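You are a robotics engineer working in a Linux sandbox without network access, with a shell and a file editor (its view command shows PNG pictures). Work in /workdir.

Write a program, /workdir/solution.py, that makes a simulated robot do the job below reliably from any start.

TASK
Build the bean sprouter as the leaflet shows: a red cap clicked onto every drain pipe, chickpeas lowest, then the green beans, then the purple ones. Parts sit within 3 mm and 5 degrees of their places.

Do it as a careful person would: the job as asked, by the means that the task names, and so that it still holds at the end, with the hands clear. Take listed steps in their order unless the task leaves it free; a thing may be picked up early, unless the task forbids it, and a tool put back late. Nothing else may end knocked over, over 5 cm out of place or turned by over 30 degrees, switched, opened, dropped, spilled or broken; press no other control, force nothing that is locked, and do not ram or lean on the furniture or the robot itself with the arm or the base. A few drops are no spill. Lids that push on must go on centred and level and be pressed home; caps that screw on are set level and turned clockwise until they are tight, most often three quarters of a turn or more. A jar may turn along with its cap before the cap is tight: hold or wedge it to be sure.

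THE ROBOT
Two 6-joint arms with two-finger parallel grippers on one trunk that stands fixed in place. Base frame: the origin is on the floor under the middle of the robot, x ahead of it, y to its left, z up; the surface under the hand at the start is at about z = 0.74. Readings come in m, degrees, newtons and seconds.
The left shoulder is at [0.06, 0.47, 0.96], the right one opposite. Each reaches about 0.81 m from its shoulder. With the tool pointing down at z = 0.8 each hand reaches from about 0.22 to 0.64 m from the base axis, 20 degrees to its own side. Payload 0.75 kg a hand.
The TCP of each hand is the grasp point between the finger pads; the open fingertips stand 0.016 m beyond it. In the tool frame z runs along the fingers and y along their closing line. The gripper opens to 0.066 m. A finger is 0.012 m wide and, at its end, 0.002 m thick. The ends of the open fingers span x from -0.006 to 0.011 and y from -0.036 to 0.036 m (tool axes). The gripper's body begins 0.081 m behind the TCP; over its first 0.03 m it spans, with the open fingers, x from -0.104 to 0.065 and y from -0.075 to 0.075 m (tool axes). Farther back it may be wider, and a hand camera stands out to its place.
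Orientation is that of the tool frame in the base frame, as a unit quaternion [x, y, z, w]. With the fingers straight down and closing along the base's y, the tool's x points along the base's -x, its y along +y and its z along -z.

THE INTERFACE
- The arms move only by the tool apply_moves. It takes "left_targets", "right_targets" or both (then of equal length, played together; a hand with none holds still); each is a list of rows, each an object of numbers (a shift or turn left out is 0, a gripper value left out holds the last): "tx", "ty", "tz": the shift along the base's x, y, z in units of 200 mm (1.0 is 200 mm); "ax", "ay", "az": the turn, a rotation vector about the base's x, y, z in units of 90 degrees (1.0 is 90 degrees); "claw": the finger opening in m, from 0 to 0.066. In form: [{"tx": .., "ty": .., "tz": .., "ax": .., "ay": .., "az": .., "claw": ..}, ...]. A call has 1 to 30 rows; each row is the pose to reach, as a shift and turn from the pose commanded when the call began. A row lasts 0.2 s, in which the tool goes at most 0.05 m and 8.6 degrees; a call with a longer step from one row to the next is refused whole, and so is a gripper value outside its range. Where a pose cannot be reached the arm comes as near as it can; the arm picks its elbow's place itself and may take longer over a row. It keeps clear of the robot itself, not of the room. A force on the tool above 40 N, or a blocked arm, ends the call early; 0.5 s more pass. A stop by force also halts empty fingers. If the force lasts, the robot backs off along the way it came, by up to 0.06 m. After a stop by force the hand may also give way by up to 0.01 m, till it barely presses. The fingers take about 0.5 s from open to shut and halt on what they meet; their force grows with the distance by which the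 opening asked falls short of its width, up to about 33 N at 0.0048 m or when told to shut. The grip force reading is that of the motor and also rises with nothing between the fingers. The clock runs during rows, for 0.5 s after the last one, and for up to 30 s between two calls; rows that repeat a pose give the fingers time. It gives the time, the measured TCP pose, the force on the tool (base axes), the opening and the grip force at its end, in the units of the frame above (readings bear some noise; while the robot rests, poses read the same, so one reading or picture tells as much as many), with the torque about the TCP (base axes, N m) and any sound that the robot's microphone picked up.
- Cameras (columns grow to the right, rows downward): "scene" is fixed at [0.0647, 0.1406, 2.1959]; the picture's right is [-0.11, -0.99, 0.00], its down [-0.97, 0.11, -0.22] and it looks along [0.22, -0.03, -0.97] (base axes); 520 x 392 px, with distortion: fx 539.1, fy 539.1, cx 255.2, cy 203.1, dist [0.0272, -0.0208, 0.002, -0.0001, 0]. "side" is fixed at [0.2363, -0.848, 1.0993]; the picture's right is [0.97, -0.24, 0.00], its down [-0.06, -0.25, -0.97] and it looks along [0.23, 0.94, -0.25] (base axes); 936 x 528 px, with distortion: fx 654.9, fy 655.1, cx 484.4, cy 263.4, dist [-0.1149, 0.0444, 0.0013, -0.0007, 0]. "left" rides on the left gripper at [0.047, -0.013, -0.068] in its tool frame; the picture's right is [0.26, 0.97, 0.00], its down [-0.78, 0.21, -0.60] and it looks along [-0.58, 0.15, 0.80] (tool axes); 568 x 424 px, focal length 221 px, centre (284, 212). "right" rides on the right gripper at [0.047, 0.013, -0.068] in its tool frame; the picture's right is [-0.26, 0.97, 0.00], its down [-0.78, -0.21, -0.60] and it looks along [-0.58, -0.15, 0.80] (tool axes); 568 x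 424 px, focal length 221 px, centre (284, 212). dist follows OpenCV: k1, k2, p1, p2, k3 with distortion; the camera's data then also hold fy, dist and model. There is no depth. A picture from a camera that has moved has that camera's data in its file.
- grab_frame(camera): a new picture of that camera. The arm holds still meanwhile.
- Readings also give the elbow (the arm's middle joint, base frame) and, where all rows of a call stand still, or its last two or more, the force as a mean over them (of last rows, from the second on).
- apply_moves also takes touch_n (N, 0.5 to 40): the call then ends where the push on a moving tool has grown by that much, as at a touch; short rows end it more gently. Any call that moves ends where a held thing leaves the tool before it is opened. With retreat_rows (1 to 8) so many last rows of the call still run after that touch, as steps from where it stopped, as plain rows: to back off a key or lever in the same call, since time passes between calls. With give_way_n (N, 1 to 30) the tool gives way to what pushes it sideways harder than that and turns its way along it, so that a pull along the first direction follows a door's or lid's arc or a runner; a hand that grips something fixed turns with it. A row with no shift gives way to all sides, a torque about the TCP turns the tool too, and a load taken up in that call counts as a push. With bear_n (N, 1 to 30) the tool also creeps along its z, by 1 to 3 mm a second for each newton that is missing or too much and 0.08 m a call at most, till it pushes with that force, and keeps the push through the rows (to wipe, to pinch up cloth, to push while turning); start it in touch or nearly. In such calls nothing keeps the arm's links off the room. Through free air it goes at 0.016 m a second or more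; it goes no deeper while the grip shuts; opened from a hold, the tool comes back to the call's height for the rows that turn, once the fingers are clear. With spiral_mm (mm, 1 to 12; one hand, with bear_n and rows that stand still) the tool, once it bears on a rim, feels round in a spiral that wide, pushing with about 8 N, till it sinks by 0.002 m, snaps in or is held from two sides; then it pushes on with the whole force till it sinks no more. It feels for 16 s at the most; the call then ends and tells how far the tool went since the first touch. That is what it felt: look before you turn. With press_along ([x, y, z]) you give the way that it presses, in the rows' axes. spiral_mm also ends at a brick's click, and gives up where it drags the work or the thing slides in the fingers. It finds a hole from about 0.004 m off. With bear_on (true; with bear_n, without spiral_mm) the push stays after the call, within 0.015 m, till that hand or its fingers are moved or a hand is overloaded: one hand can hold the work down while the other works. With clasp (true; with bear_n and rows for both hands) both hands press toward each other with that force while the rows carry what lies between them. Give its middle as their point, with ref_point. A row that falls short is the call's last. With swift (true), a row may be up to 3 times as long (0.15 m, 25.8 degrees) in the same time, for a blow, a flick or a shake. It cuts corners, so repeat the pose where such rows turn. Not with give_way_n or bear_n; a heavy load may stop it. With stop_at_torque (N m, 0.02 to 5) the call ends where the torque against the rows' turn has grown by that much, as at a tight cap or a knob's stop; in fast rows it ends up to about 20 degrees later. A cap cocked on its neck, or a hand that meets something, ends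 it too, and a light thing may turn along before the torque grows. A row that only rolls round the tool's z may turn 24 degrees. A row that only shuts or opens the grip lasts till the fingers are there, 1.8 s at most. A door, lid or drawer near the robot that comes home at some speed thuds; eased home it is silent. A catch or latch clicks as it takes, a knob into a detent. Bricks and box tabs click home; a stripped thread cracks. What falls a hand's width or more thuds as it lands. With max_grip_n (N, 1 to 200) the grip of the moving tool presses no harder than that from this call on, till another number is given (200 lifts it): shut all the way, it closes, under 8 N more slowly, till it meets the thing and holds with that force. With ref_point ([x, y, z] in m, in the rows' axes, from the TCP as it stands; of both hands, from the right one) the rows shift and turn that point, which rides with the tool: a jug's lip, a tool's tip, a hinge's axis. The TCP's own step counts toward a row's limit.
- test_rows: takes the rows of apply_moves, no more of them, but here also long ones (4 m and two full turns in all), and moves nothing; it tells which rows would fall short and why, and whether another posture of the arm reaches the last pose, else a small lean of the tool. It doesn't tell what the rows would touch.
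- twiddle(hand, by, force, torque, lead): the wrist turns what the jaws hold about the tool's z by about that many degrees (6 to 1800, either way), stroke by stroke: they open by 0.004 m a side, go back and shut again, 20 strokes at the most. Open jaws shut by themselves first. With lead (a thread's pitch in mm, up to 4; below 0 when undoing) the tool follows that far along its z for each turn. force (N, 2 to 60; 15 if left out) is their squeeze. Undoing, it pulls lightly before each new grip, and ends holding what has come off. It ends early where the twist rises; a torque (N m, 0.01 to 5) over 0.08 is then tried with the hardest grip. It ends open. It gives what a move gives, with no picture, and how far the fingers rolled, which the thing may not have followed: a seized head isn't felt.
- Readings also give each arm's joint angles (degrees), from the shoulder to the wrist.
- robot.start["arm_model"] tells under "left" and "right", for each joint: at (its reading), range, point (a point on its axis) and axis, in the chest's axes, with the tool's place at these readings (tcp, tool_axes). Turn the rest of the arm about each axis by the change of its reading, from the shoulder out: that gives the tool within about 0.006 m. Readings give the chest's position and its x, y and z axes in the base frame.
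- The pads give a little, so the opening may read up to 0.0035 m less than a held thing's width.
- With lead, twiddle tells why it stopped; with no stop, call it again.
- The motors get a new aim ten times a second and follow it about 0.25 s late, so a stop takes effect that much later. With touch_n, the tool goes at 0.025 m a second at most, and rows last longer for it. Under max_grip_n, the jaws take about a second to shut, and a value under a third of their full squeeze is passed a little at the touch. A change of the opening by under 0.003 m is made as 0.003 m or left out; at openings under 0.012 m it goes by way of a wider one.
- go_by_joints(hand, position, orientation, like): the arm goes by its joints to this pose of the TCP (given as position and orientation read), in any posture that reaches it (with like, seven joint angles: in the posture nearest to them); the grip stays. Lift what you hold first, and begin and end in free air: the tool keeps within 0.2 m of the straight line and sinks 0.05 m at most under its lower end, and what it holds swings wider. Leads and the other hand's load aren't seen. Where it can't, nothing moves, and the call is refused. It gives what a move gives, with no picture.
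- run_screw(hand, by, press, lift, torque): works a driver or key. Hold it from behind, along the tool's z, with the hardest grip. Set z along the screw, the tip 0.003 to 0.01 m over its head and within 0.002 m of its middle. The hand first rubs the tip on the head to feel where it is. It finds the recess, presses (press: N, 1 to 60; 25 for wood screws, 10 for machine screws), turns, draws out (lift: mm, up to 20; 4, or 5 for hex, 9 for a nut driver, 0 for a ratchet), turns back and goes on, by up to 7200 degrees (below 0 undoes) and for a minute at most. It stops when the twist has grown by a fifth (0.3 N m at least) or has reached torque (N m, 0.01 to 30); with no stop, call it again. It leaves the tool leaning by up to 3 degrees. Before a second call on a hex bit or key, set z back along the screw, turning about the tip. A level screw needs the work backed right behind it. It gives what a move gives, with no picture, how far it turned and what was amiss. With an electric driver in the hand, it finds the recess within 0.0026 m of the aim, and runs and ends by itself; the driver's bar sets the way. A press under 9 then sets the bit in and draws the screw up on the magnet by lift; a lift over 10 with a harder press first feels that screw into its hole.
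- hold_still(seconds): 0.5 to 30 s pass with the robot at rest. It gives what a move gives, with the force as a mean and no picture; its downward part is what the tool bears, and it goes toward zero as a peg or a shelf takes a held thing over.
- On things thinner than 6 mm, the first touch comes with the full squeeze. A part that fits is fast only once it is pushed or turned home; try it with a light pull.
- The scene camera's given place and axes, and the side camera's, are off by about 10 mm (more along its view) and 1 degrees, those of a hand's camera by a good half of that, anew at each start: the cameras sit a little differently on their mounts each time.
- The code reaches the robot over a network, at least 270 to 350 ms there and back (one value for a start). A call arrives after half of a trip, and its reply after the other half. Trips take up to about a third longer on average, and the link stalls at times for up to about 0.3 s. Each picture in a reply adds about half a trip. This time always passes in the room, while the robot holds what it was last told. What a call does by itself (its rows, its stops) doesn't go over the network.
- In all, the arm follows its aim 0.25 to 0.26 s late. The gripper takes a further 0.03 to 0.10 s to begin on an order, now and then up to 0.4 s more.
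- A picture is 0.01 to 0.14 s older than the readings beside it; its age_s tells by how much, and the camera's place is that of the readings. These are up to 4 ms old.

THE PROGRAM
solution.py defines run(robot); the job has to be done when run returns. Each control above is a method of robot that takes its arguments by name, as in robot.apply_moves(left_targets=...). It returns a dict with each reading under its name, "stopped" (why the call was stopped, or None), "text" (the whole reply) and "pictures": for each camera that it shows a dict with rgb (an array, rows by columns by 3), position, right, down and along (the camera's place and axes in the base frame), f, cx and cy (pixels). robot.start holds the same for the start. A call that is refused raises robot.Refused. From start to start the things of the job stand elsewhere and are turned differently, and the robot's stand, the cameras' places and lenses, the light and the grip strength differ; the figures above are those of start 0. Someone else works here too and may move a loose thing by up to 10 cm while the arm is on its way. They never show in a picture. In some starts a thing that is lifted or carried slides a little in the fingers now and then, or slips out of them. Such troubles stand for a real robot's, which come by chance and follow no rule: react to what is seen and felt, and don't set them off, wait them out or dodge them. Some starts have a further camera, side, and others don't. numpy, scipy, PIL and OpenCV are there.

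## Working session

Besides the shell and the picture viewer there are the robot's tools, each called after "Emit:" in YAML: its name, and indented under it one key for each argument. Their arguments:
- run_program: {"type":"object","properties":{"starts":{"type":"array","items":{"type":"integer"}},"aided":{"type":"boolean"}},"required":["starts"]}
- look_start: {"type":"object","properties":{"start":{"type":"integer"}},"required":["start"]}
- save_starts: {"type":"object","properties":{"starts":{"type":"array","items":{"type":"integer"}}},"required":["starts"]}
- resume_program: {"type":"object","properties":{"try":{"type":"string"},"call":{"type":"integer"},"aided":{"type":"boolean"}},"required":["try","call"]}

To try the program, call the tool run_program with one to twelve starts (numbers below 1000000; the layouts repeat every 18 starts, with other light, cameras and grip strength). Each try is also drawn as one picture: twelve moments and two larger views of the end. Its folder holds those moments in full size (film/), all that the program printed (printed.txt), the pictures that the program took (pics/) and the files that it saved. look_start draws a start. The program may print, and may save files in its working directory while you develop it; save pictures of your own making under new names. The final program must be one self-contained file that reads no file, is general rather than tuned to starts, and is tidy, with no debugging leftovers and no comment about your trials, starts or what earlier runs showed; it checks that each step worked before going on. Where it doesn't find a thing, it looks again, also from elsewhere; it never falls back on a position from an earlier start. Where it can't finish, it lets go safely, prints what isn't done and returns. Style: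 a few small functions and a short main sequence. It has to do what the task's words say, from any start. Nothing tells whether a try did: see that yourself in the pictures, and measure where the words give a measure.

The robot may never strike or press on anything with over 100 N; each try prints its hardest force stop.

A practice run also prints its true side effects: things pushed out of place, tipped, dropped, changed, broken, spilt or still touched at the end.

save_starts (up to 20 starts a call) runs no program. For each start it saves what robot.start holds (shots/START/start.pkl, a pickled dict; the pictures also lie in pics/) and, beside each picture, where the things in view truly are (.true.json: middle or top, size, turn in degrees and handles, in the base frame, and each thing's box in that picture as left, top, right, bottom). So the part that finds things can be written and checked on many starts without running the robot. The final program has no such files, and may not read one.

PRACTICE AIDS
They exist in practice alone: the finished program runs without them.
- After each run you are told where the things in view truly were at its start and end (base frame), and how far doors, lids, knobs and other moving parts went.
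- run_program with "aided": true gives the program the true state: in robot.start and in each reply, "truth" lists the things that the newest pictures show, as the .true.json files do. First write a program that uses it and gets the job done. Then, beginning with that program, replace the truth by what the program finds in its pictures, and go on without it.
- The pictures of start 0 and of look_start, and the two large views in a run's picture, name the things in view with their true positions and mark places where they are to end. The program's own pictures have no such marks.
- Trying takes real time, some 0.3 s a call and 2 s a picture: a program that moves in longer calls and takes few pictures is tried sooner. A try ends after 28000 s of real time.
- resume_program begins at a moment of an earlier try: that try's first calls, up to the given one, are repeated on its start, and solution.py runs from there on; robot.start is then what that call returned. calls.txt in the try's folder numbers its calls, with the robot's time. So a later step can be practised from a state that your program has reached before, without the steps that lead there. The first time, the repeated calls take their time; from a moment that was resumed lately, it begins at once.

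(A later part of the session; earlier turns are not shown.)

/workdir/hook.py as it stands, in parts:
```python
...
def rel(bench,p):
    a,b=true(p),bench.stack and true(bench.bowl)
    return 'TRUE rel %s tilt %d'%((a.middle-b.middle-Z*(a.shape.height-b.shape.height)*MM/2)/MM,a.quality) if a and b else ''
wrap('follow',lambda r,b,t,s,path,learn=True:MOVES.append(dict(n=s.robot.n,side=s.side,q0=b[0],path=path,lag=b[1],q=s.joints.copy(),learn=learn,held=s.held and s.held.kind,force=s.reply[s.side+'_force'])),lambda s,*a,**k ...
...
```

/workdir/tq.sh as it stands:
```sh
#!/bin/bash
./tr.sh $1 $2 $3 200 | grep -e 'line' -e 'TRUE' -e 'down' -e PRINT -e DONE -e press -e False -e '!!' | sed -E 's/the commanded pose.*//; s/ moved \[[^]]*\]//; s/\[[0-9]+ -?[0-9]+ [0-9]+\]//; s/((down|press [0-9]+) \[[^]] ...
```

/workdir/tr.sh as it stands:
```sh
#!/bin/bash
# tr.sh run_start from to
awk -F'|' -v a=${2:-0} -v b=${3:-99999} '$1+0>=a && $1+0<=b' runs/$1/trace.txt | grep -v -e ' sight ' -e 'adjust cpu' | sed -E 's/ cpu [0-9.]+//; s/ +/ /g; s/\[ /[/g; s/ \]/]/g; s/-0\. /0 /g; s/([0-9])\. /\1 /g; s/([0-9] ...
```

```bash
cd /workdir && f() { ./tr.sh $1 $2 $3 200 | grep -v -e settle -e 'stack moved' -e sway -e ' grip ' -e '!!' | sed -E 's/ moved \[[^]]*\]//; s/the commanded.*//; s/ shift.*//; s/release \(\(\[[^]]*\]\), /rel /; s/, .F.*//; s/ \[[^]]*\] F.*//; s/ err \[[^]]*\]//; s/refit (.)[a-z]+/\1/; s/lean /l/; s/tilt /t/g; s/TRUE rel/T/' | cut -c1-100; }; f 030_start133 82 197; f 030_start133 556 640
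```

```text
82 r True base [322 34 764] l0.3 q 0.63 t0 
82 DONE base real 367
82 STEP tier
87 l True tier [553 233 774] l0.5 q 0.57 t0 
87 plan tier 0.25 left t1
89 l True base [323 35 763] l0.2 q 0.71 t0 T [0 0 0] t0
91 l False tier [553 233 774] l0.5 q 0.57 t0 
91 PRINT Trouble with the tier: the tier has moved.
98 l True tier [538 298 774] l0.5 q 0.58 t0 
98 plan tier 0.24 left t1
100 l True base [322 36 763] l0.3 q 0.73 t0 T [0 0 0] t0
102 l True tier [538 298 773] l0.1 q 0.64 t0 
108 held tier [538 299 832] l0.3 q 0.54 t0
111 held tier [322 37 839] l0.8 q 0.44 t1
111 line t0 True base [322 37 763] l0.3 q 0.58 t0 T [0 1 76.5] t1 est [0.3 0.7 76.2]
114 down 5 [2 -1.4 6.3]
116 down 5 [0 0.3 0.6]
118 rel ([0 , 0.1, 45.2])
120 l True tier [321 37 802] l3.4 q 0.50 t0 T [0 1 39.5] t0
120 plan tier 0.21 left t3
122 l True tier [322 37 801] l0.8 q 0.54 t0 T [0 1 39.5] t0
128 held tier [321 40 859] l0.4 q 0.50 t0
131 held tier [531 310 792] l0.1 q 0.53 t0
133 down [0.5 0.6 -0.2]
135 rel ([208.6, 273.9, 12.1])
137 l True tier [531 311 774] l0.5 q 0.60 t0 
137 plan tier 0.20 left t0
139 l True base [322 37 763] l0.2 q 0.71 t0 T [0 0 0] t0
141 l True tier [531 311 774] l0.0 q 0.61 t0 
146 held tier [527 310 833] l0.4 q 0.59 t0
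149 held tier [322 38 841] l0.7 q 0.51 t0
149 line t0 True base [322 37 763] l0.3 q 0.59 t0 T [0 1 80.5] t0 est [0 0.7 78.8]
152 down 5 [0.7 -0.4 0.8]
154 down 5 [0.4 -0.6 1.2]
156 rel ([0.6, -0.8, 40.7])
158 l True tier [322 37 804] l2.2 q 0.52 t0 T [1 -1 39.5] t0
158 plan tier 0.17 left t2
160 l True tier [323 37 801] l0.1 q 0.59 t0 T [1 -1 39.5] t0
166 held tier [321 37 858] l0.8 q 0.52 t1
169 held tier [531 310 795] l0.3 q 0.57 t0
171 down [-0.5 0.1 -0.9]
173 rel ([207.4, 272.7, 11.5])
175 l True tier [530 311 774] l0.6 q 0.61 t0 
175 plan tier 0.21 left t1
177 l True base [323 38 763] l0.3 q 0.71 t0 T [0 0 0] t0
179 l True tier [530 310 774] l0.1 q 0.62 t0 
185 held tier [527 308 833] l0.1 q 0.57 t0
188 held tier [324 38 843] l0.2 q 0.51 t0
188 line t0 True base [322 39 763] l0.3 q 0.58 t0 T [2 0 81.5] t0 est [1.5 -1 80.3]
191 down 5 [-0.7 -0.9 0.8]
193 down 5 [-0.2 -0.5 0.5]
195 rel ([0.2, -0.5, 39.6])
197 l True tier [323 39 803] l0.9 q 0.57 t0 T [0 0 39.5] t0
197 DONE tier real 899
197 STEP cap
556 rel ([-2 , -1.5, 6.8])
556 DONE cap real 3191
556 STEP lid
561 r True lid [395 -259 770] l0.2 q 0.84 t0 
561 plan lid 0.54 right t20
563 r True tank [323 38 915] l0.2 q 0.66 t0 T [0 0 0] t0
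566 r True lid [395 -259 770] l0.2 q 0.83 t0 
572 held lid [394 -261 829] l0.1 q 0.69 t0
575 held lid [323 38 986] l0.4 q 0.67 t1
575 line t20 True tank [323 38 915] l0.0 q 0.00 t0 T [0 -1 75] t1 est [0 -0.3 75.1]
579 down 5 [0.3 0.2 3.2]
583 down 10 [0.5 -0.6 4]
585 rel ([0.6, -0.4, 44.1])
588 r True lid [324 38 952] l3.5 q 0.83 t3 T [2 2 41] t3
588 plan lid 0.25 left t3
592 l True lid [324 38 952] l3.2 q 0.77 t3 T [2 2 41] t3
598 held lid [324 38 1012] l3.4 q 0.81 t4
602 held lid [451 380 791] l0.3 q 0.79 t0
604 down [0.9 -0.1 -0.6]
606 rel ([128 , 341.7, -141.1])
608 l True lid [452 379 769] l0.3 q 0.81 t0 
608 plan lid 0.16 left t0
610 l True tank [321 37 916] l0.1 q 0.64 t0 T [0 0 0] t0
612 l True lid [451 380 769] l0.3 q 0.80 t0 
617 held lid [451 381 826] l0.5 q 0.80 t0
621 held lid [320 37 990] l0.1 q 0.78 t0
621 line t0 True tank [321 37 915] l0.0 q 0.00 t0 T [-2 1 79] t0 est [-1 0.5 79.2]
625 down 5 [0.8 -1.5 1]
627 down 5 [1.2 -1.3 2.9]
629 down 5 [0.2 -0.6 1.4]
633 down 10 [0.7 -0.4 1.5]
635 rel ([2.4, 0.9, 43.7])
637 l True lid [322 38 949] l0.3 q 0.75 t0 T [0 -1 38] t0
637 DONE lid real 3778
639 PRINT calls 639 pics 159 real 3783
```

```bash
cd /workdir; ls; wc -l src/*
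```

```text
all.sh
allq.sh
ba.py
base.py
bg
build.py
caps.py
dev.py
e1.py
e2.py
e3.py
ed.py
exp1.py
exp2.py
exp3.py
exp4.py
exp5.py
fake.py
fric.py
hook.py
hook_old.py
hull.py
judge.py
kin.py
kinfit.py
log.pkl
mont.py
pc.py
pics
prof.py
prof2.py
profile_rz.py
pv.py
runs
runs_003_start0.cam
runs_003_start6.cam
scn.py
shots
showrec.py
sim.py
solution.py
solution_028.py
src
src_017
src_022
src_025
src_028
src_029
src_030
stackpics.pkl
start0
t1.py
t10.py
t11.py
t12.py
t13.py
t14.py
t15.py
t16.py
t17.py
t18.py
t19.py
t2.py
t20.py
t21.py
t22.py
t23.py
t24.py
t25.py
t26.py
t27.py
t28.py
t29.py
t3.py
t30.py
t31.py
t32.py
t33.py
t34.py
t35.py
t36.py
t37.py
t38.py
t39.py
t4.py
t40.py
t41.py
t42.py
t43.py
t44.py
t45.py
t46.py
t47.py
t48.py
t49.py
t5.py
t50.py
t51.py
t52.py
t53.py
t54.py
t55.py
t56.py
t57.py
t58.py
t59.py
t6.py
t60.py
t61.py
t62.py
t63.py
t64.py
t65.py
t66.py
t67.py
t7.py
t8.py
t9.py
tq.sh
tr.sh
truecam.py
v
x1.py
x2.py
x3.py
x4.py
x5.py
x6.py
x7.py
x8.py
x9.py
  196 src/a_head.py
  213 src/b_view.py
  100 src/c_cap.py
   37 src/d_survey.py
  201 src/e_arm.py
  214 src/f_plan.py
  108 src/g_look.py
  157 src/h_hand.py
  381 src/i_task.py
 1607 total
```

```bash
cd /workdir; cat src/i_task.py; cat src/h_hand.py
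```

```text
# ---------------------------------------------------------------- the job

STEPS = ["base", "tier", "cap", "chickpea sieve", "tier", "cap", "green sieve",
         "tier", "cap", "purple sieve", "tank", "cap", "lid"]
ON_RIM = {"base": 39, "tier": 38, "tank": 38}
UPRIGHT, PLAY = 0.7 * DEG, 1.3 * MM
INSIDE = "cap", *SIEVES


def flat_spots(bench, part, room):
    """Places where the part stands flat on the table or a board, with some room around it."""
    spots, radius = flat_grid((0.26, -0.5), (0.6, 0.5), 0.005).reshape(-1, 3), part.shape.radius * MM
    spots[:, 2] = bench.level(spots)
    free = (abs(bench.over_boards(spots)) > radius + 0.015) & (spots[:, 0] > bench.front + radius - 0.025)
    free &= (norm(spots[:, None] - bench.pegs).min(1) > radius + 0.025) & (bench.likely(spots) > 0.95)
    for other in bench.loose + bench.stack:
        if other is not part:
            free &= norm((spots - other.middle)[:, :2]) > radius + other.shape.radius * MM + room
    return spots[free]


def seat_for(bench, kind):
    """Where the next part is to end on the stack."""
    rise = 4 if kind in INSIDE else ON_RIM[bench.bowl.kind]
    return Part(kind, bench.bowl.foot + rise * MM * Z, Z)


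def seated(bench, part):
    """Whether the part, as it was last seen, is in the next seat."""
    off = part.middle - seat_for(bench, part.kind).middle
    if part.kind == "cap":
        return norm(off[:2]) < 5 * MM and part.lean < 10 * DEG
    return norm(off[:2]) < 6 * MM and abs(off[2]) < 4.5 * MM and part.lean < 2.1 * DEG


def resting(kind, leans):
    """Poses in which a part that leans by these angles hangs just over a spot."""
    shape, leans = SHAPES[kind], np.array(leans) * DEG
    heights = shape.height / 2 * abs(np.cos(leans)) + shape.radius * abs(np.sin(leans)) + 0.5
    return shift(np.outer(heights * MM, Z)) @ spin(Y, leans) @ shift(-shape.height / 2 * MM * Z)


def halfway_spots(bench, part, giver):
    """A few free spots that suit the giving arm, as poses, with the costs of going on from there."""
    spots, seat = flat_spots(bench, part, 0.02), seat_for(bench, part.kind)
    room = np.min([other.distance(spots) for other in bench.loose + bench.stack if other is not part], 0)
    costs = (giver.reach(spots) / 0.62) ** 8 + np.exp(1 - room / 0.04) + np.exp((bench.front - spots[:, 0]) / 0.05)
    chosen = []
    for taker in bench.arms * 4:
        further = np.array([costs + (taker.reach(spots) / 0.52) ** 8]
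                           + [np.where(norm(spots - spots[other]) < 0.04, np.inf, 0) for other in chosen])
        if taker.reach(seat.foot) < 0.68 and np.isfinite(further.sum(0)).any():
            chosen.append(further.sum(0).argmin())
    if not chosen:
        raise Failed(f"no free spot for the {part.kind}")
    onward = [plan_grasp(bench, Part(part.kind, spot, Z), seat.frame @ ring(36), 0)[0] for spot in spots[chosen]]
    costs = onward + costs[chosen] / 4
    return product(shift(spots[chosen]), ring(24)), np.repeat(costs - costs.min(), 24)


def halfway_berths(bench, part, giver):
    """Sets of berths on the way to the stack, with costs: first standing, then (a cap) lying handily."""
    spots, costs = halfway_spots(bench, part, giver)
    leans = {0: 0, 8: 0.3, 16: 1.3, 22: 4} if part.kind == "cap" else {0: 0}
    yield product(spots, resting(part.kind, [*leans]), ring(2)), np.add.outer(costs, [*leans.values()]).repeat(2)
    if part.kind == "cap":
        holds = product(spots, shift(0.022 * Z), [downward(40), spin(Z, np.pi) @ downward(-40)])
        ease = strain(giver, holds) + bench.crowding(holds, hand_points(0.03), part)
        costs, leans = costs + 2 * ease.reshape(-1, 2).min(1), {90: 0, 105: 0.4, 120: 1.4, 180: 2.5}
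        berths = product(spots, spin(Z, np.pi), resting("cap", [*leans]), ring(2))
        yield berths, np.add.outer(costs, [*leans.values()]).repeat(2)


def set_aside(arm, bench, berths, costs):
    """Sets the held part gently into one of the berths; gives it where it should now be."""
    berth, pose = hover(arm, bench, berths, costs, 20 * MM)
    with suppress(Failed):
        measure_held(arm, arm.look(), 1.5 * MM)
    pose = aligned(arm, pose, berth)
    arm.slide(shift(8 * MM * Z) @ pose)
    arm.slide(pose, 4 * MM, learn=False)
    return release(arm, bench)


def relay(bench, part):
    """Moves the part to a free spot: a cap onto its mouth, or, where that is far harder, to be stood up next."""
    plan, limit = None, WORST
    for berths, costs in halfway_berths(bench, part, bench.nearest(part)):
        cost, arm, pose = plan_grasp(bench, part, berths, costs, limit)
        if arm:
            plan, limit = (arm, pose, berths, costs), cost - 3
    if plan is None:
        raise Failed(f"no way to take the {part.kind}")
    arm, pose, berths, costs = plan
    pick(arm, bench, part, pose)
    return arm, set_aside(arm, bench, berths, costs)


def move_stack(bench, bowl):
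    """Puts the stack under its uppermost bowl as that has been seen."""
    move = (bowl.top - bench.bowl.top) * [1, 1, 0]
    for part in bench.stack:
        part.foot = part.foot + move


def note_sway(bench):
    """Shares out the way that the stack's top has gone between the play of its bowls and a slide of the base."""
    way = (bench.bowl.foot - bench.anchor) * [1, 1, 0]
    play = PLAY * sum(part.kind in BOWLS for part in bench.stack[1:])
    bench.sway = unit(way) * min(norm(way), play) * (norm(way) < play + 6 * MM)
    bench.anchor = bench.bowl.foot - bench.sway


def sight_stack(bench, arm=None):
    """Looks where the stack stands, if need be all around its last place; in the end a faint fit will do."""
    for within, least in (4 * MM, GOOD), (0.11, GOOD), (4 * MM, FAIR):
        bowl = replace(bench.bowl)
        if locate(bench, bowl, within, arm, UPRIGHT, least) and abs(bowl.foot - bench.bowl.foot)[2] < 8 * MM:
            move_stack(bench, bowl)
            if within < 0.01:
                return note_sway(bench)
    raise Failed("the stack is not to be found")


def line_up(arm, bench):
    """Sees the held part and the bowl below it in one picture; tells whether nothing is amiss with the bowl."""
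    view = arm.look()
    held = measure_held(arm, view, 1.5 * MM)
    rim = bench.bowl.outline(36)[0][:1]
    if np.mean(view.sees(view.project(rim)) & ~held.hides(rim, view.eye)) < 0.4:
        return True
    bowl = fit_round(view, bench.bowl, (2.5 * MM, 1.5 * MM, UPRIGHT), held)
    there = bowl.quality > (FAIR if norm(bowl.top - bench.bowl.top) < 3 * MM else GOOD)
    if there:
        move_stack(bench, bowl)
    return there


def approach(arm, bench):
    """Holds the part over the stack, which is sighted anew if it does not show; gives the pose for the seat."""
    kind, bench.visited = arm.held.kind, True
    for sighted in (False, True):
        _, pose = hover(arm, bench, seat_for(bench, kind).frame @ ring(36), 0, (32 if kind in INSIDE else 42) * MM)
        if line_up(arm, bench) or sighted:
            return aligned(arm, pose, seat_for(bench, kind))
        sight_stack(bench, arm)


def push_on(arm, bench):
    """Lowers the held cap until it slips over the pipe, then pushes until it clicks; gives the seat's pose."""
    for _ in range(4):
        pose = approach(arm, bench)
        arm.slide(shift(19 * MM * Z) @ pose)
        arm.slide(shift(4 * MM * Z) @ pose, 3 * MM, learn=False)
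        if origin(arm.pose)[2] < origin(pose)[2] + 9 * MM:
            arm.press(pose, (12, 18, 22))
            return pose
        arm.slide(shift(32 * MM * Z) @ pose)
    raise Failed("the cap does not go over the pipe")


def lower_in(arm, bench):
    """Lowers the held part with a wobble that lets it find its seat; gives the seat's pose."""
    inside, pose = arm.held.kind in INSIDE, approach(arm, bench)
    arm.settle(shift((22 if inside else 10) * MM * Z) @ pose, 1.5 * MM)
    arm.nestle(shift(-1 * MM * Z) @ pose, (0.4 if inside else 0.9) * DEG)
    return pose


def centre(arm, spot):
    """Eases the seated part to a spot. Ever smaller circles of a sieve or the lid draw the bowls under it in line."""
    for within in (1 * MM, 1.5 * MM):
        if norm(arm.short_of(spot)) > within:
            arm.nestle(shift(arm.short_of(spot)) @ arm.pose, 0.4 * DEG)
    if arm.held.kind in (*SIEVES, "lid") and norm(arm.short_of(spot)) < 3 * MM:
        arm.nestle(arm.swung(spot), 1.1 * DEG, 10)


def mount(arm, bench):
    """Puts the held part in its seat, brings it over the middle of the base and lets go."""
    pose = push_on(arm, bench) if arm.held.kind == "cap" else lower_in(arm, bench)
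    centre(arm, carry(pose, arm.held.foot) - 0.8 * bench.sway)
    return release(arm, bench, SNUG)


def press_home(arm, bench, cap):
    """Presses on the cap's top with the shut fingers until it clicks."""
    tilts = np.array([0, 10, -10, 20, -20, 30, -30])
    tips = downward(tilts) @ shift(np.outer(np.sign(tilts) * -4 * MM, X) - TIP * Z)
    poses = product(shift(cap.top + 2 * MM * Z), ring(24), tips)
    pose = choose(arm, bench, poses, np.tile((tilts / 20) ** 2, 24), hand_points(0), cap)[1]
    arm.claw = 0.0
    travel(arm, bench, None if pose is None else shift(0.04 * Z) @ pose)
    arm.settle(shift(6 * MM * Z) @ pose, 1 * MM)
    arm.slide(pose, 3 * MM, learn=False)
    arm.press(shift(-2 * MM * Z) @ pose, (25, 35, 45, 55))
    arm.slide(shift(LIFT * Z) @ arm.pose)


def clicked(bench):
    return any(arm.snapped for arm in bench.arms)


def install(bench, part):
    """Moves the part, by way of free spots where it must, until it is seen seated or is heard to click."""
    arm, limit = None, 2 if part.kind == "cap" else WORST
    for _ in range(8):
        if part.kind == "cap" and seated(bench, part) and not clicked(bench):
            press_home(arm or bench.nearest(part), bench, part)
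        if clicked(bench) if part.kind == "cap" else seated(bench, part):
            return part
        handy = part.lean < 30 * DEG and not bench.on_stack(part)
        _, arm, pose = plan_grasp(bench, part, seat_for(bench, part.kind).frame @ ring(36), 0, limit * handy)
        if arm:
            sight_stack(bench, arm)
            pick(arm, bench, part, pose)
            part = mount(arm, bench)
            there = part.kind == "cap" or any(locate(bench, part, within, arm, least=least)
                                              for within, least in ((5 * MM, GOOD), (0.04, GOOD), (5 * MM, FAIR)))
        else:
            limit += 2 * handy
            arm, part = relay(bench, part)
            there = locate(bench, part, 0.04)
        if not there:
            raise Failed(f"the {part.kind} is not where it was set down")
    raise Failed(f"the {part.kind} does not sit in its place")


def agree(bench, base):
    """Shifts the arms' footings so that both see the base in the same place."""
    for arm in bench.arms:
        seen = replace(base)
        with suppress(Failed):
            if locate(bench, seen, 4 * MM, arm, UPRIGHT):
                arm.flaws[12:14] += (base.top - seen.top)[:2]


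def set_up(bench, base):
    """Brings the base to the spot on the table that both arms reach best."""
    sites = np.r_[flat_spots(bench, base, 0.012), [base.foot]]
    sites = sites[sites[:, 2] < TABLE + 6 * MM]
    site = sites[np.max([arm.reach(sites) for arm in bench.arms], 0).argmin()]
    for _ in range(3):
        if norm((base.foot - site)[:2]) < 0.02 and base.lean < 3 * DEG:
            agree(bench, base)
            return base
        arm, base = drag(bench, base, site)
        if not locate(bench, base, 0.04, arm):
            break
    raise Failed("the base is not where it was taken")


def overviews(bench):
    """Pictures of the table: two from the scene camera, then some from high over each side."""
    yield from (scene_view(bench) for _ in range(2))
    for arm in bench.arms:
        for x in (0.3, 0.42):
            travel(arm, bench, shift([x, 0.27 * arm.sign, 1.03]) @ downward(0))
            yield arm.look()


def find_on_stack(bench, kind):
    """A part of the kind that a failed try has left on the stack, or None."""
    seat = seat_for(bench, kind)
    part = replace(seat)
    bench.loose = [other for other in bench.loose if not bench.on_stack(other)]
    if clicked(bench) or locate(bench, part, 0.045) and part.foot[2] > seat.foot[2] - 8 * MM:
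        bench.loose.append(part)
        return part
    sight_stack(bench)
    return None


def find(bench, kind, attempt):
    """A loose part of the kind, seen from close by: the nearest to the stack, in later attempts another."""
    middle = bench.bowl.foot if bench.stack else bench.middle
    for number, view in enumerate(overviews(bench)):
        spotted = spot_parts(view, bench, STEPS[len(bench.stack):] if view.joints is None else [kind])
        known = [] if view.joints is None else bench.loose
        bench.loose = spotted + [old for old in known if all(norm(old.foot - new.foot) > 0.03 for new in spotted)]
        parts = sorted((part for part in spotted if part.kind == kind),
                       key=lambda part: norm(part.foot - middle) - part.quality)
        for part in np.roll(parts, -(attempt // 2))[:number + 1]:
            if locate(bench, part, 0.03):
                return part
            bench.loose.remove(part)
    raise Failed(f"no {kind} is to be found")


def put_down(arm, bench):
    """Sets the held part on a free spot, or else back where it came from."""
    with suppress(Failed):
        for berths, costs in halfway_berths(bench, arm.held.moved(arm.pose), arm):
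            with suppress(Failed):
                return set_aside(arm, bench, berths, costs)
    return set_aside(arm, bench, arm.source @ ring(36), 0)


def let_go(arm, bench):
    """After trouble: draws the hand up, sets down what it still holds and opens it."""
    if not gripping(arm) or not bench.stack:
        arm.held = None
        arm.grip(min(arm.width + 0.012, OPEN))
    with suppress(Failed):
        arm.slide(shift(0.04 * Z) @ arm.pose)
    with suppress(Failed):
        if arm.held:
            put_down(arm, bench)
    arm.held = None


def record(bench, part):
    """Counts a part that is in its place to the stack."""
    bench.loose.remove(part)
    bench.stack.append(seat_for(bench, part.kind) if bench.stack else Part("base", np.r_[part.top[:2], TABLE], Z))
    bench.bowl.capped |= part.kind == "cap"
    bench.snags, bench.visited = [], False
    for arm in bench.arms:
        arm.snapped = False


def add(bench, kind):
    """Adds a part of the kind to the stack, starting over when something goes wrong."""
    for attempt in range(6):
        try:
            suspect = bench.stack and (bench.visited or attempt > 1)
            part = suspect and find_on_stack(bench, kind) or find(bench, kind, attempt)
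            return record(bench, install(bench, part) if bench.stack else set_up(bench, part))
        except (Failed, ValueError, bench.robot.Refused) as trouble:
            print(f"Trouble with the {kind}: {trouble}.")
            for arm in bench.arms:
                if not arm.parked:
                    let_go(arm, bench)
    raise Failed(f"the {kind} could not be put in")


def survey(bench):
    """Finds the boards and the parts in a new picture from the scene camera; gives the picture."""
    scene = scene_view(bench)
    bench.boards = list(find_boards(scene))
    bench.loose = spot_parts(scene, bench, STEPS)
    return scene


def pixels_of(parts, view):
    return view.project(np.array([[*part.foot[:2], BOARD] for part in parts]))


def get_ready(bench):
    """Calibrates the arms and the scene camera, starting over if a part that served for this has been moved."""
    for arm in bench.arms:
        arm.park()
    for _ in range(5):
        try:
            before = survey(bench)
            marks = pixels_of(calibrate(bench, before), before)
            after = survey(bench)
            if norm(marks[:, None] - pixels_of(bench.loose, after)).min(1).max() < 2:
                return
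            raise Failed("a part has been moved")
        except (Failed, ValueError) as trouble:
            print(f"Trouble with the calibration: {trouble}.")
            bench.scene_flaws = np.zeros(6)
            for arm in bench.arms:
                arm.flaws, arm.doubt = np.zeros(15), UNSURE
    raise Failed("the arms could not be calibrated")


def run(robot):
    bench = Bench(robot)
    try:
        get_ready(bench)
        for kind in STEPS:
            add(bench, kind)
    except (Failed, ValueError, robot.Refused) as trouble:
        print(f"Stopped, as {trouble}. Not done: {', '.join(STEPS[len(bench.stack):])}.")
    for arm in bench.arms:
        with suppress(Failed, robot.Refused):
            put_away(arm, bench)


# ---------------------------------------------------------------- picking and placing

@dataclass
class Grip:
    """Where a part is pinched (r, z), how far from the fingertips, and how thick it is there, in mm."""
    r: float
    z: float
    pad: float
    width: float
    play: float


WALL, HUB = Grip(54.5, 32, 12, 3, 24), Grip(0, 23, 6, 30, 14)
KNOB, SIDES = Grip(0, 29, 8, 26, 16), Grip(0, 16, 7, 18, 12)
GRIPS = {**dict.fromkeys(BOWLS, WALL), **dict.fromkeys(SIEVES, HUB), "lid": KNOB, "cap": SIDES}
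SNUG = 0.55
TILTS = 0, 10, -10, 20, -20, 28, -28, 35, -35, 42, -42, 47


def hold(tilt, pad):
    """The tool's pose for pinching a point some way from the fingertips."""
    return downward(tilt) @ shift((pad * MM - TIP) * Z)


def grasps(part):
    """Sets of tool poses that hold the part in one way each, with that way's cost."""
    grip, lying = GRIPS[part.kind], 30 * DEG < part.lean < 150 * DEG
    if part.kind == "cap" and part.lean > 30 * DEG:
        middle, pad = (13, 4.5) if lying else (10, 6)
        frames = part.frame @ shift(middle * MM * Z) @ spin(Y, -part.lean) @ ring(4 if lying else 24)
        sets = frames[:, None] if lying else [frames]
    else:
        frames, pad = part.frame @ ring(36) @ shift(np.array([0, grip.r, grip.z]) * MM), grip.pad
        sets = [frames @ side for side in ring(2 if grip.r else 1)]
    yield from ((frames @ hold(tilt, pad), (tilt / 35) ** 2) for tilt in TILTS for frames in sets)
    for askew in (0, 22, 45, 68) if part.kind == "cap" and lying else ():
        for off in flat_grid((-4, -4), (5, 5), 4).reshape(-1, 3):
            aside, cost = spin(Z, askew * DEG) @ shift(off * MM), 1 + 1.3 * (askew > 0) + norm(off) / 8
            yield from ((frames @ aside @ hold(tilt, pad), cost) for frames in sets for tilt in (0, 20, -20))


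def opening(held, share=1.0):
    """How far the fingers open for a part, given in the tool's frame; a cap may be pinched any way round."""
    grip, across = GRIPS[held.kind], abs(held.axis[1]) * (held.kind == "cap")
    return (grip.width * np.sqrt(1.001 - across ** 2) + held.shape.height * across + share * grip.play) * MM


def plan_landing(arm, bench, held, berths, costs, skip=None, limit=WORST):
    """The least cost and the tool's pose for setting a held part into one of the berths."""
    points, room = hand_points(opening(held, SNUG))
    return choose(arm, bench, berths @ inv(held.frame), costs, (points, room / 2), skip, limit=limit)


def plan_grasp(bench, part, berths, costs, limit=WORST):
    """The cost, arm and tool's pose for taking a part so that it can go into one of the berths."""
    best = WORST, None, None
    for arm in sorted(bench.arms, key=lambda arm: arm.reach(part.foot)):
        for poses, cost in grasps(part) if arm.reach(part.foot) < 0.85 else ():
            if cost < limit:
                held = part.moved(inv(poses[0]))
                cost, pose = choose(arm, bench, poses, cost, hand_points(opening(held)), part, limit=limit)
            if cost < limit:
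                cost += plan_landing(arm, bench, held, berths, costs, part, limit - cost)[0]
            if cost < limit:
                limit, best = cost, (cost, arm, pose)
    return best


def gripping(arm):
    return arm.held is not None and 0.2 * GRIPS[arm.held.kind].width < arm.width / MM < GRIPS[arm.held.kind].width + 9


def fit_held(view, guess, spread):
    if guess.kind == "cap":
        return fit_cap(view, cap_edge(view, guess.middle), guess, np.r_[[spread] * 3, [spread / 0.02] * 2])[0]
    return fit_round(view, guess, (spread, spread, spread / 0.06))


def measure_held(arm, view, doubt):
    """Finds how the part sits in the fingers, where it may have slid; gives it as it stands in the room."""
    guess = arm.held.moved(arm.pose)
    fit, slid = fit_held(view, guess, doubt), fit_held(view, guess, 3 * doubt)
    if fit.quality < FAIR or slid.quality > fit.quality + (0.25 if guess.kind == "cap" else 0.03):
        fit = slid
    if fit.quality < FAIR or not gripping(arm):
        raise Failed(f"the {guess.kind} is not in the hand")
    arm.held = fit.moved(inv(arm.pose))
    return fit


def pinch(arm, bench, part, pose):
    """Checks from above that the part is still there and takes hold of it with the tool at the pose."""
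    arm.claw, planned = OPEN, replace(part)
    travel(arm, bench, shift(LIFT * Z) @ pose)
    if not refit(arm, bench, part, 3 * MM, 3 * DEG) or angle(part.axis, planned.axis) > 20 * DEG:
        raise Failed(f"the {part.kind} has moved")
    arm.claw, pose = opening(planned.moved(inv(pose))), planned.onto(part) @ pose
    arm.slide(shift(0.02 * Z) @ pose)
    arm.settle(shift(0.02 * Z) @ pose, 2.5 * MM)
    arm.slide(pose, 6 * MM)
    if origin(arm.pose)[2] > origin(pose)[2] + 5 * MM:
        bench.snags.extend(carry(pose, TIP * Z + np.outer([0.5, -0.5], Y) * arm.claw))
        raise Failed(f"the fingers do not get down to the {part.kind}")
    arm.settle(shift(-1.5 * MM * Z) @ pose, 1.5 * MM)
    arm.grip(0.0)
    arm.held, arm.source = part.moved(inv(arm.pose)), part.frame
    bench.loose.remove(part)


def pick(arm, bench, part, pose):
    pinch(arm, bench, part, pose)
    arm.slide(shift(LIFT * Z) @ arm.pose)
    measure_held(arm, arm.look(), 3 * MM)


def hover(arm, bench, berths, costs, height):
    """Brings the held part to a height over one of the berths; gives that berth and the tool's pose for it."""
    pose = plan_landing(arm, bench, arm.held, berths, costs)[1]
    if pose is None:
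        raise Failed(f"no room to set the {arm.held.kind} down")
    travel(arm, bench, shift(LIFT * Z) @ pose)
    arm.slide(shift(height * Z) @ pose)
    return arm.held.moved(pose), pose


def aligned(arm, pose, berth):
    """The tool's pose near the given one that puts the part, as it is now held, into the berth."""
    return arm.held.moved(pose).onto(berth) @ pose


def release(arm, bench, share=1.0):
    """Opens the fingers and draws them up; gives the part where it should now be."""
    part, wide, arm.held = arm.held.moved(arm.pose), opening(arm.held, share), None
    bench.loose.append(part)
    arm.grip(wide)
    arm.slide(shift(LIFT * Z) @ arm.pose)
    return part


def drag(bench, part, site):
    """Slides a part that is too heavy to lift at arm's length over the table to a site."""
    way, plans = shift(np.outer([0.3, 0.65, 1], site - part.foot)), []
    for arm in bench.arms:
        for poses, cost in grasps(part):
            hand = hand_points(opening(part.moved(inv(poses[0]))))
            cost += np.max([strain(arm, move @ poses) + bench.crowding(move @ poses, hand, part) for move in way], 0)
            plans.append((*choose(arm, bench, poses, cost, hand, part), arm))
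    _, pose, arm = min(plans, key=lambda plan: plan[0])
    if pose is None:
        raise Failed(f"no way to take the {part.kind}")
    pinch(arm, bench, part, pose)
    goal = part.onto(Part(part.kind, site, Z)) @ arm.pose
    arm.slide(shift((part.foot[2] - site[2] + 4 * MM) * Z) @ goal, learn=False)
    arm.slide(goal, learn=False)
    return arm, release(arm, bench)
```

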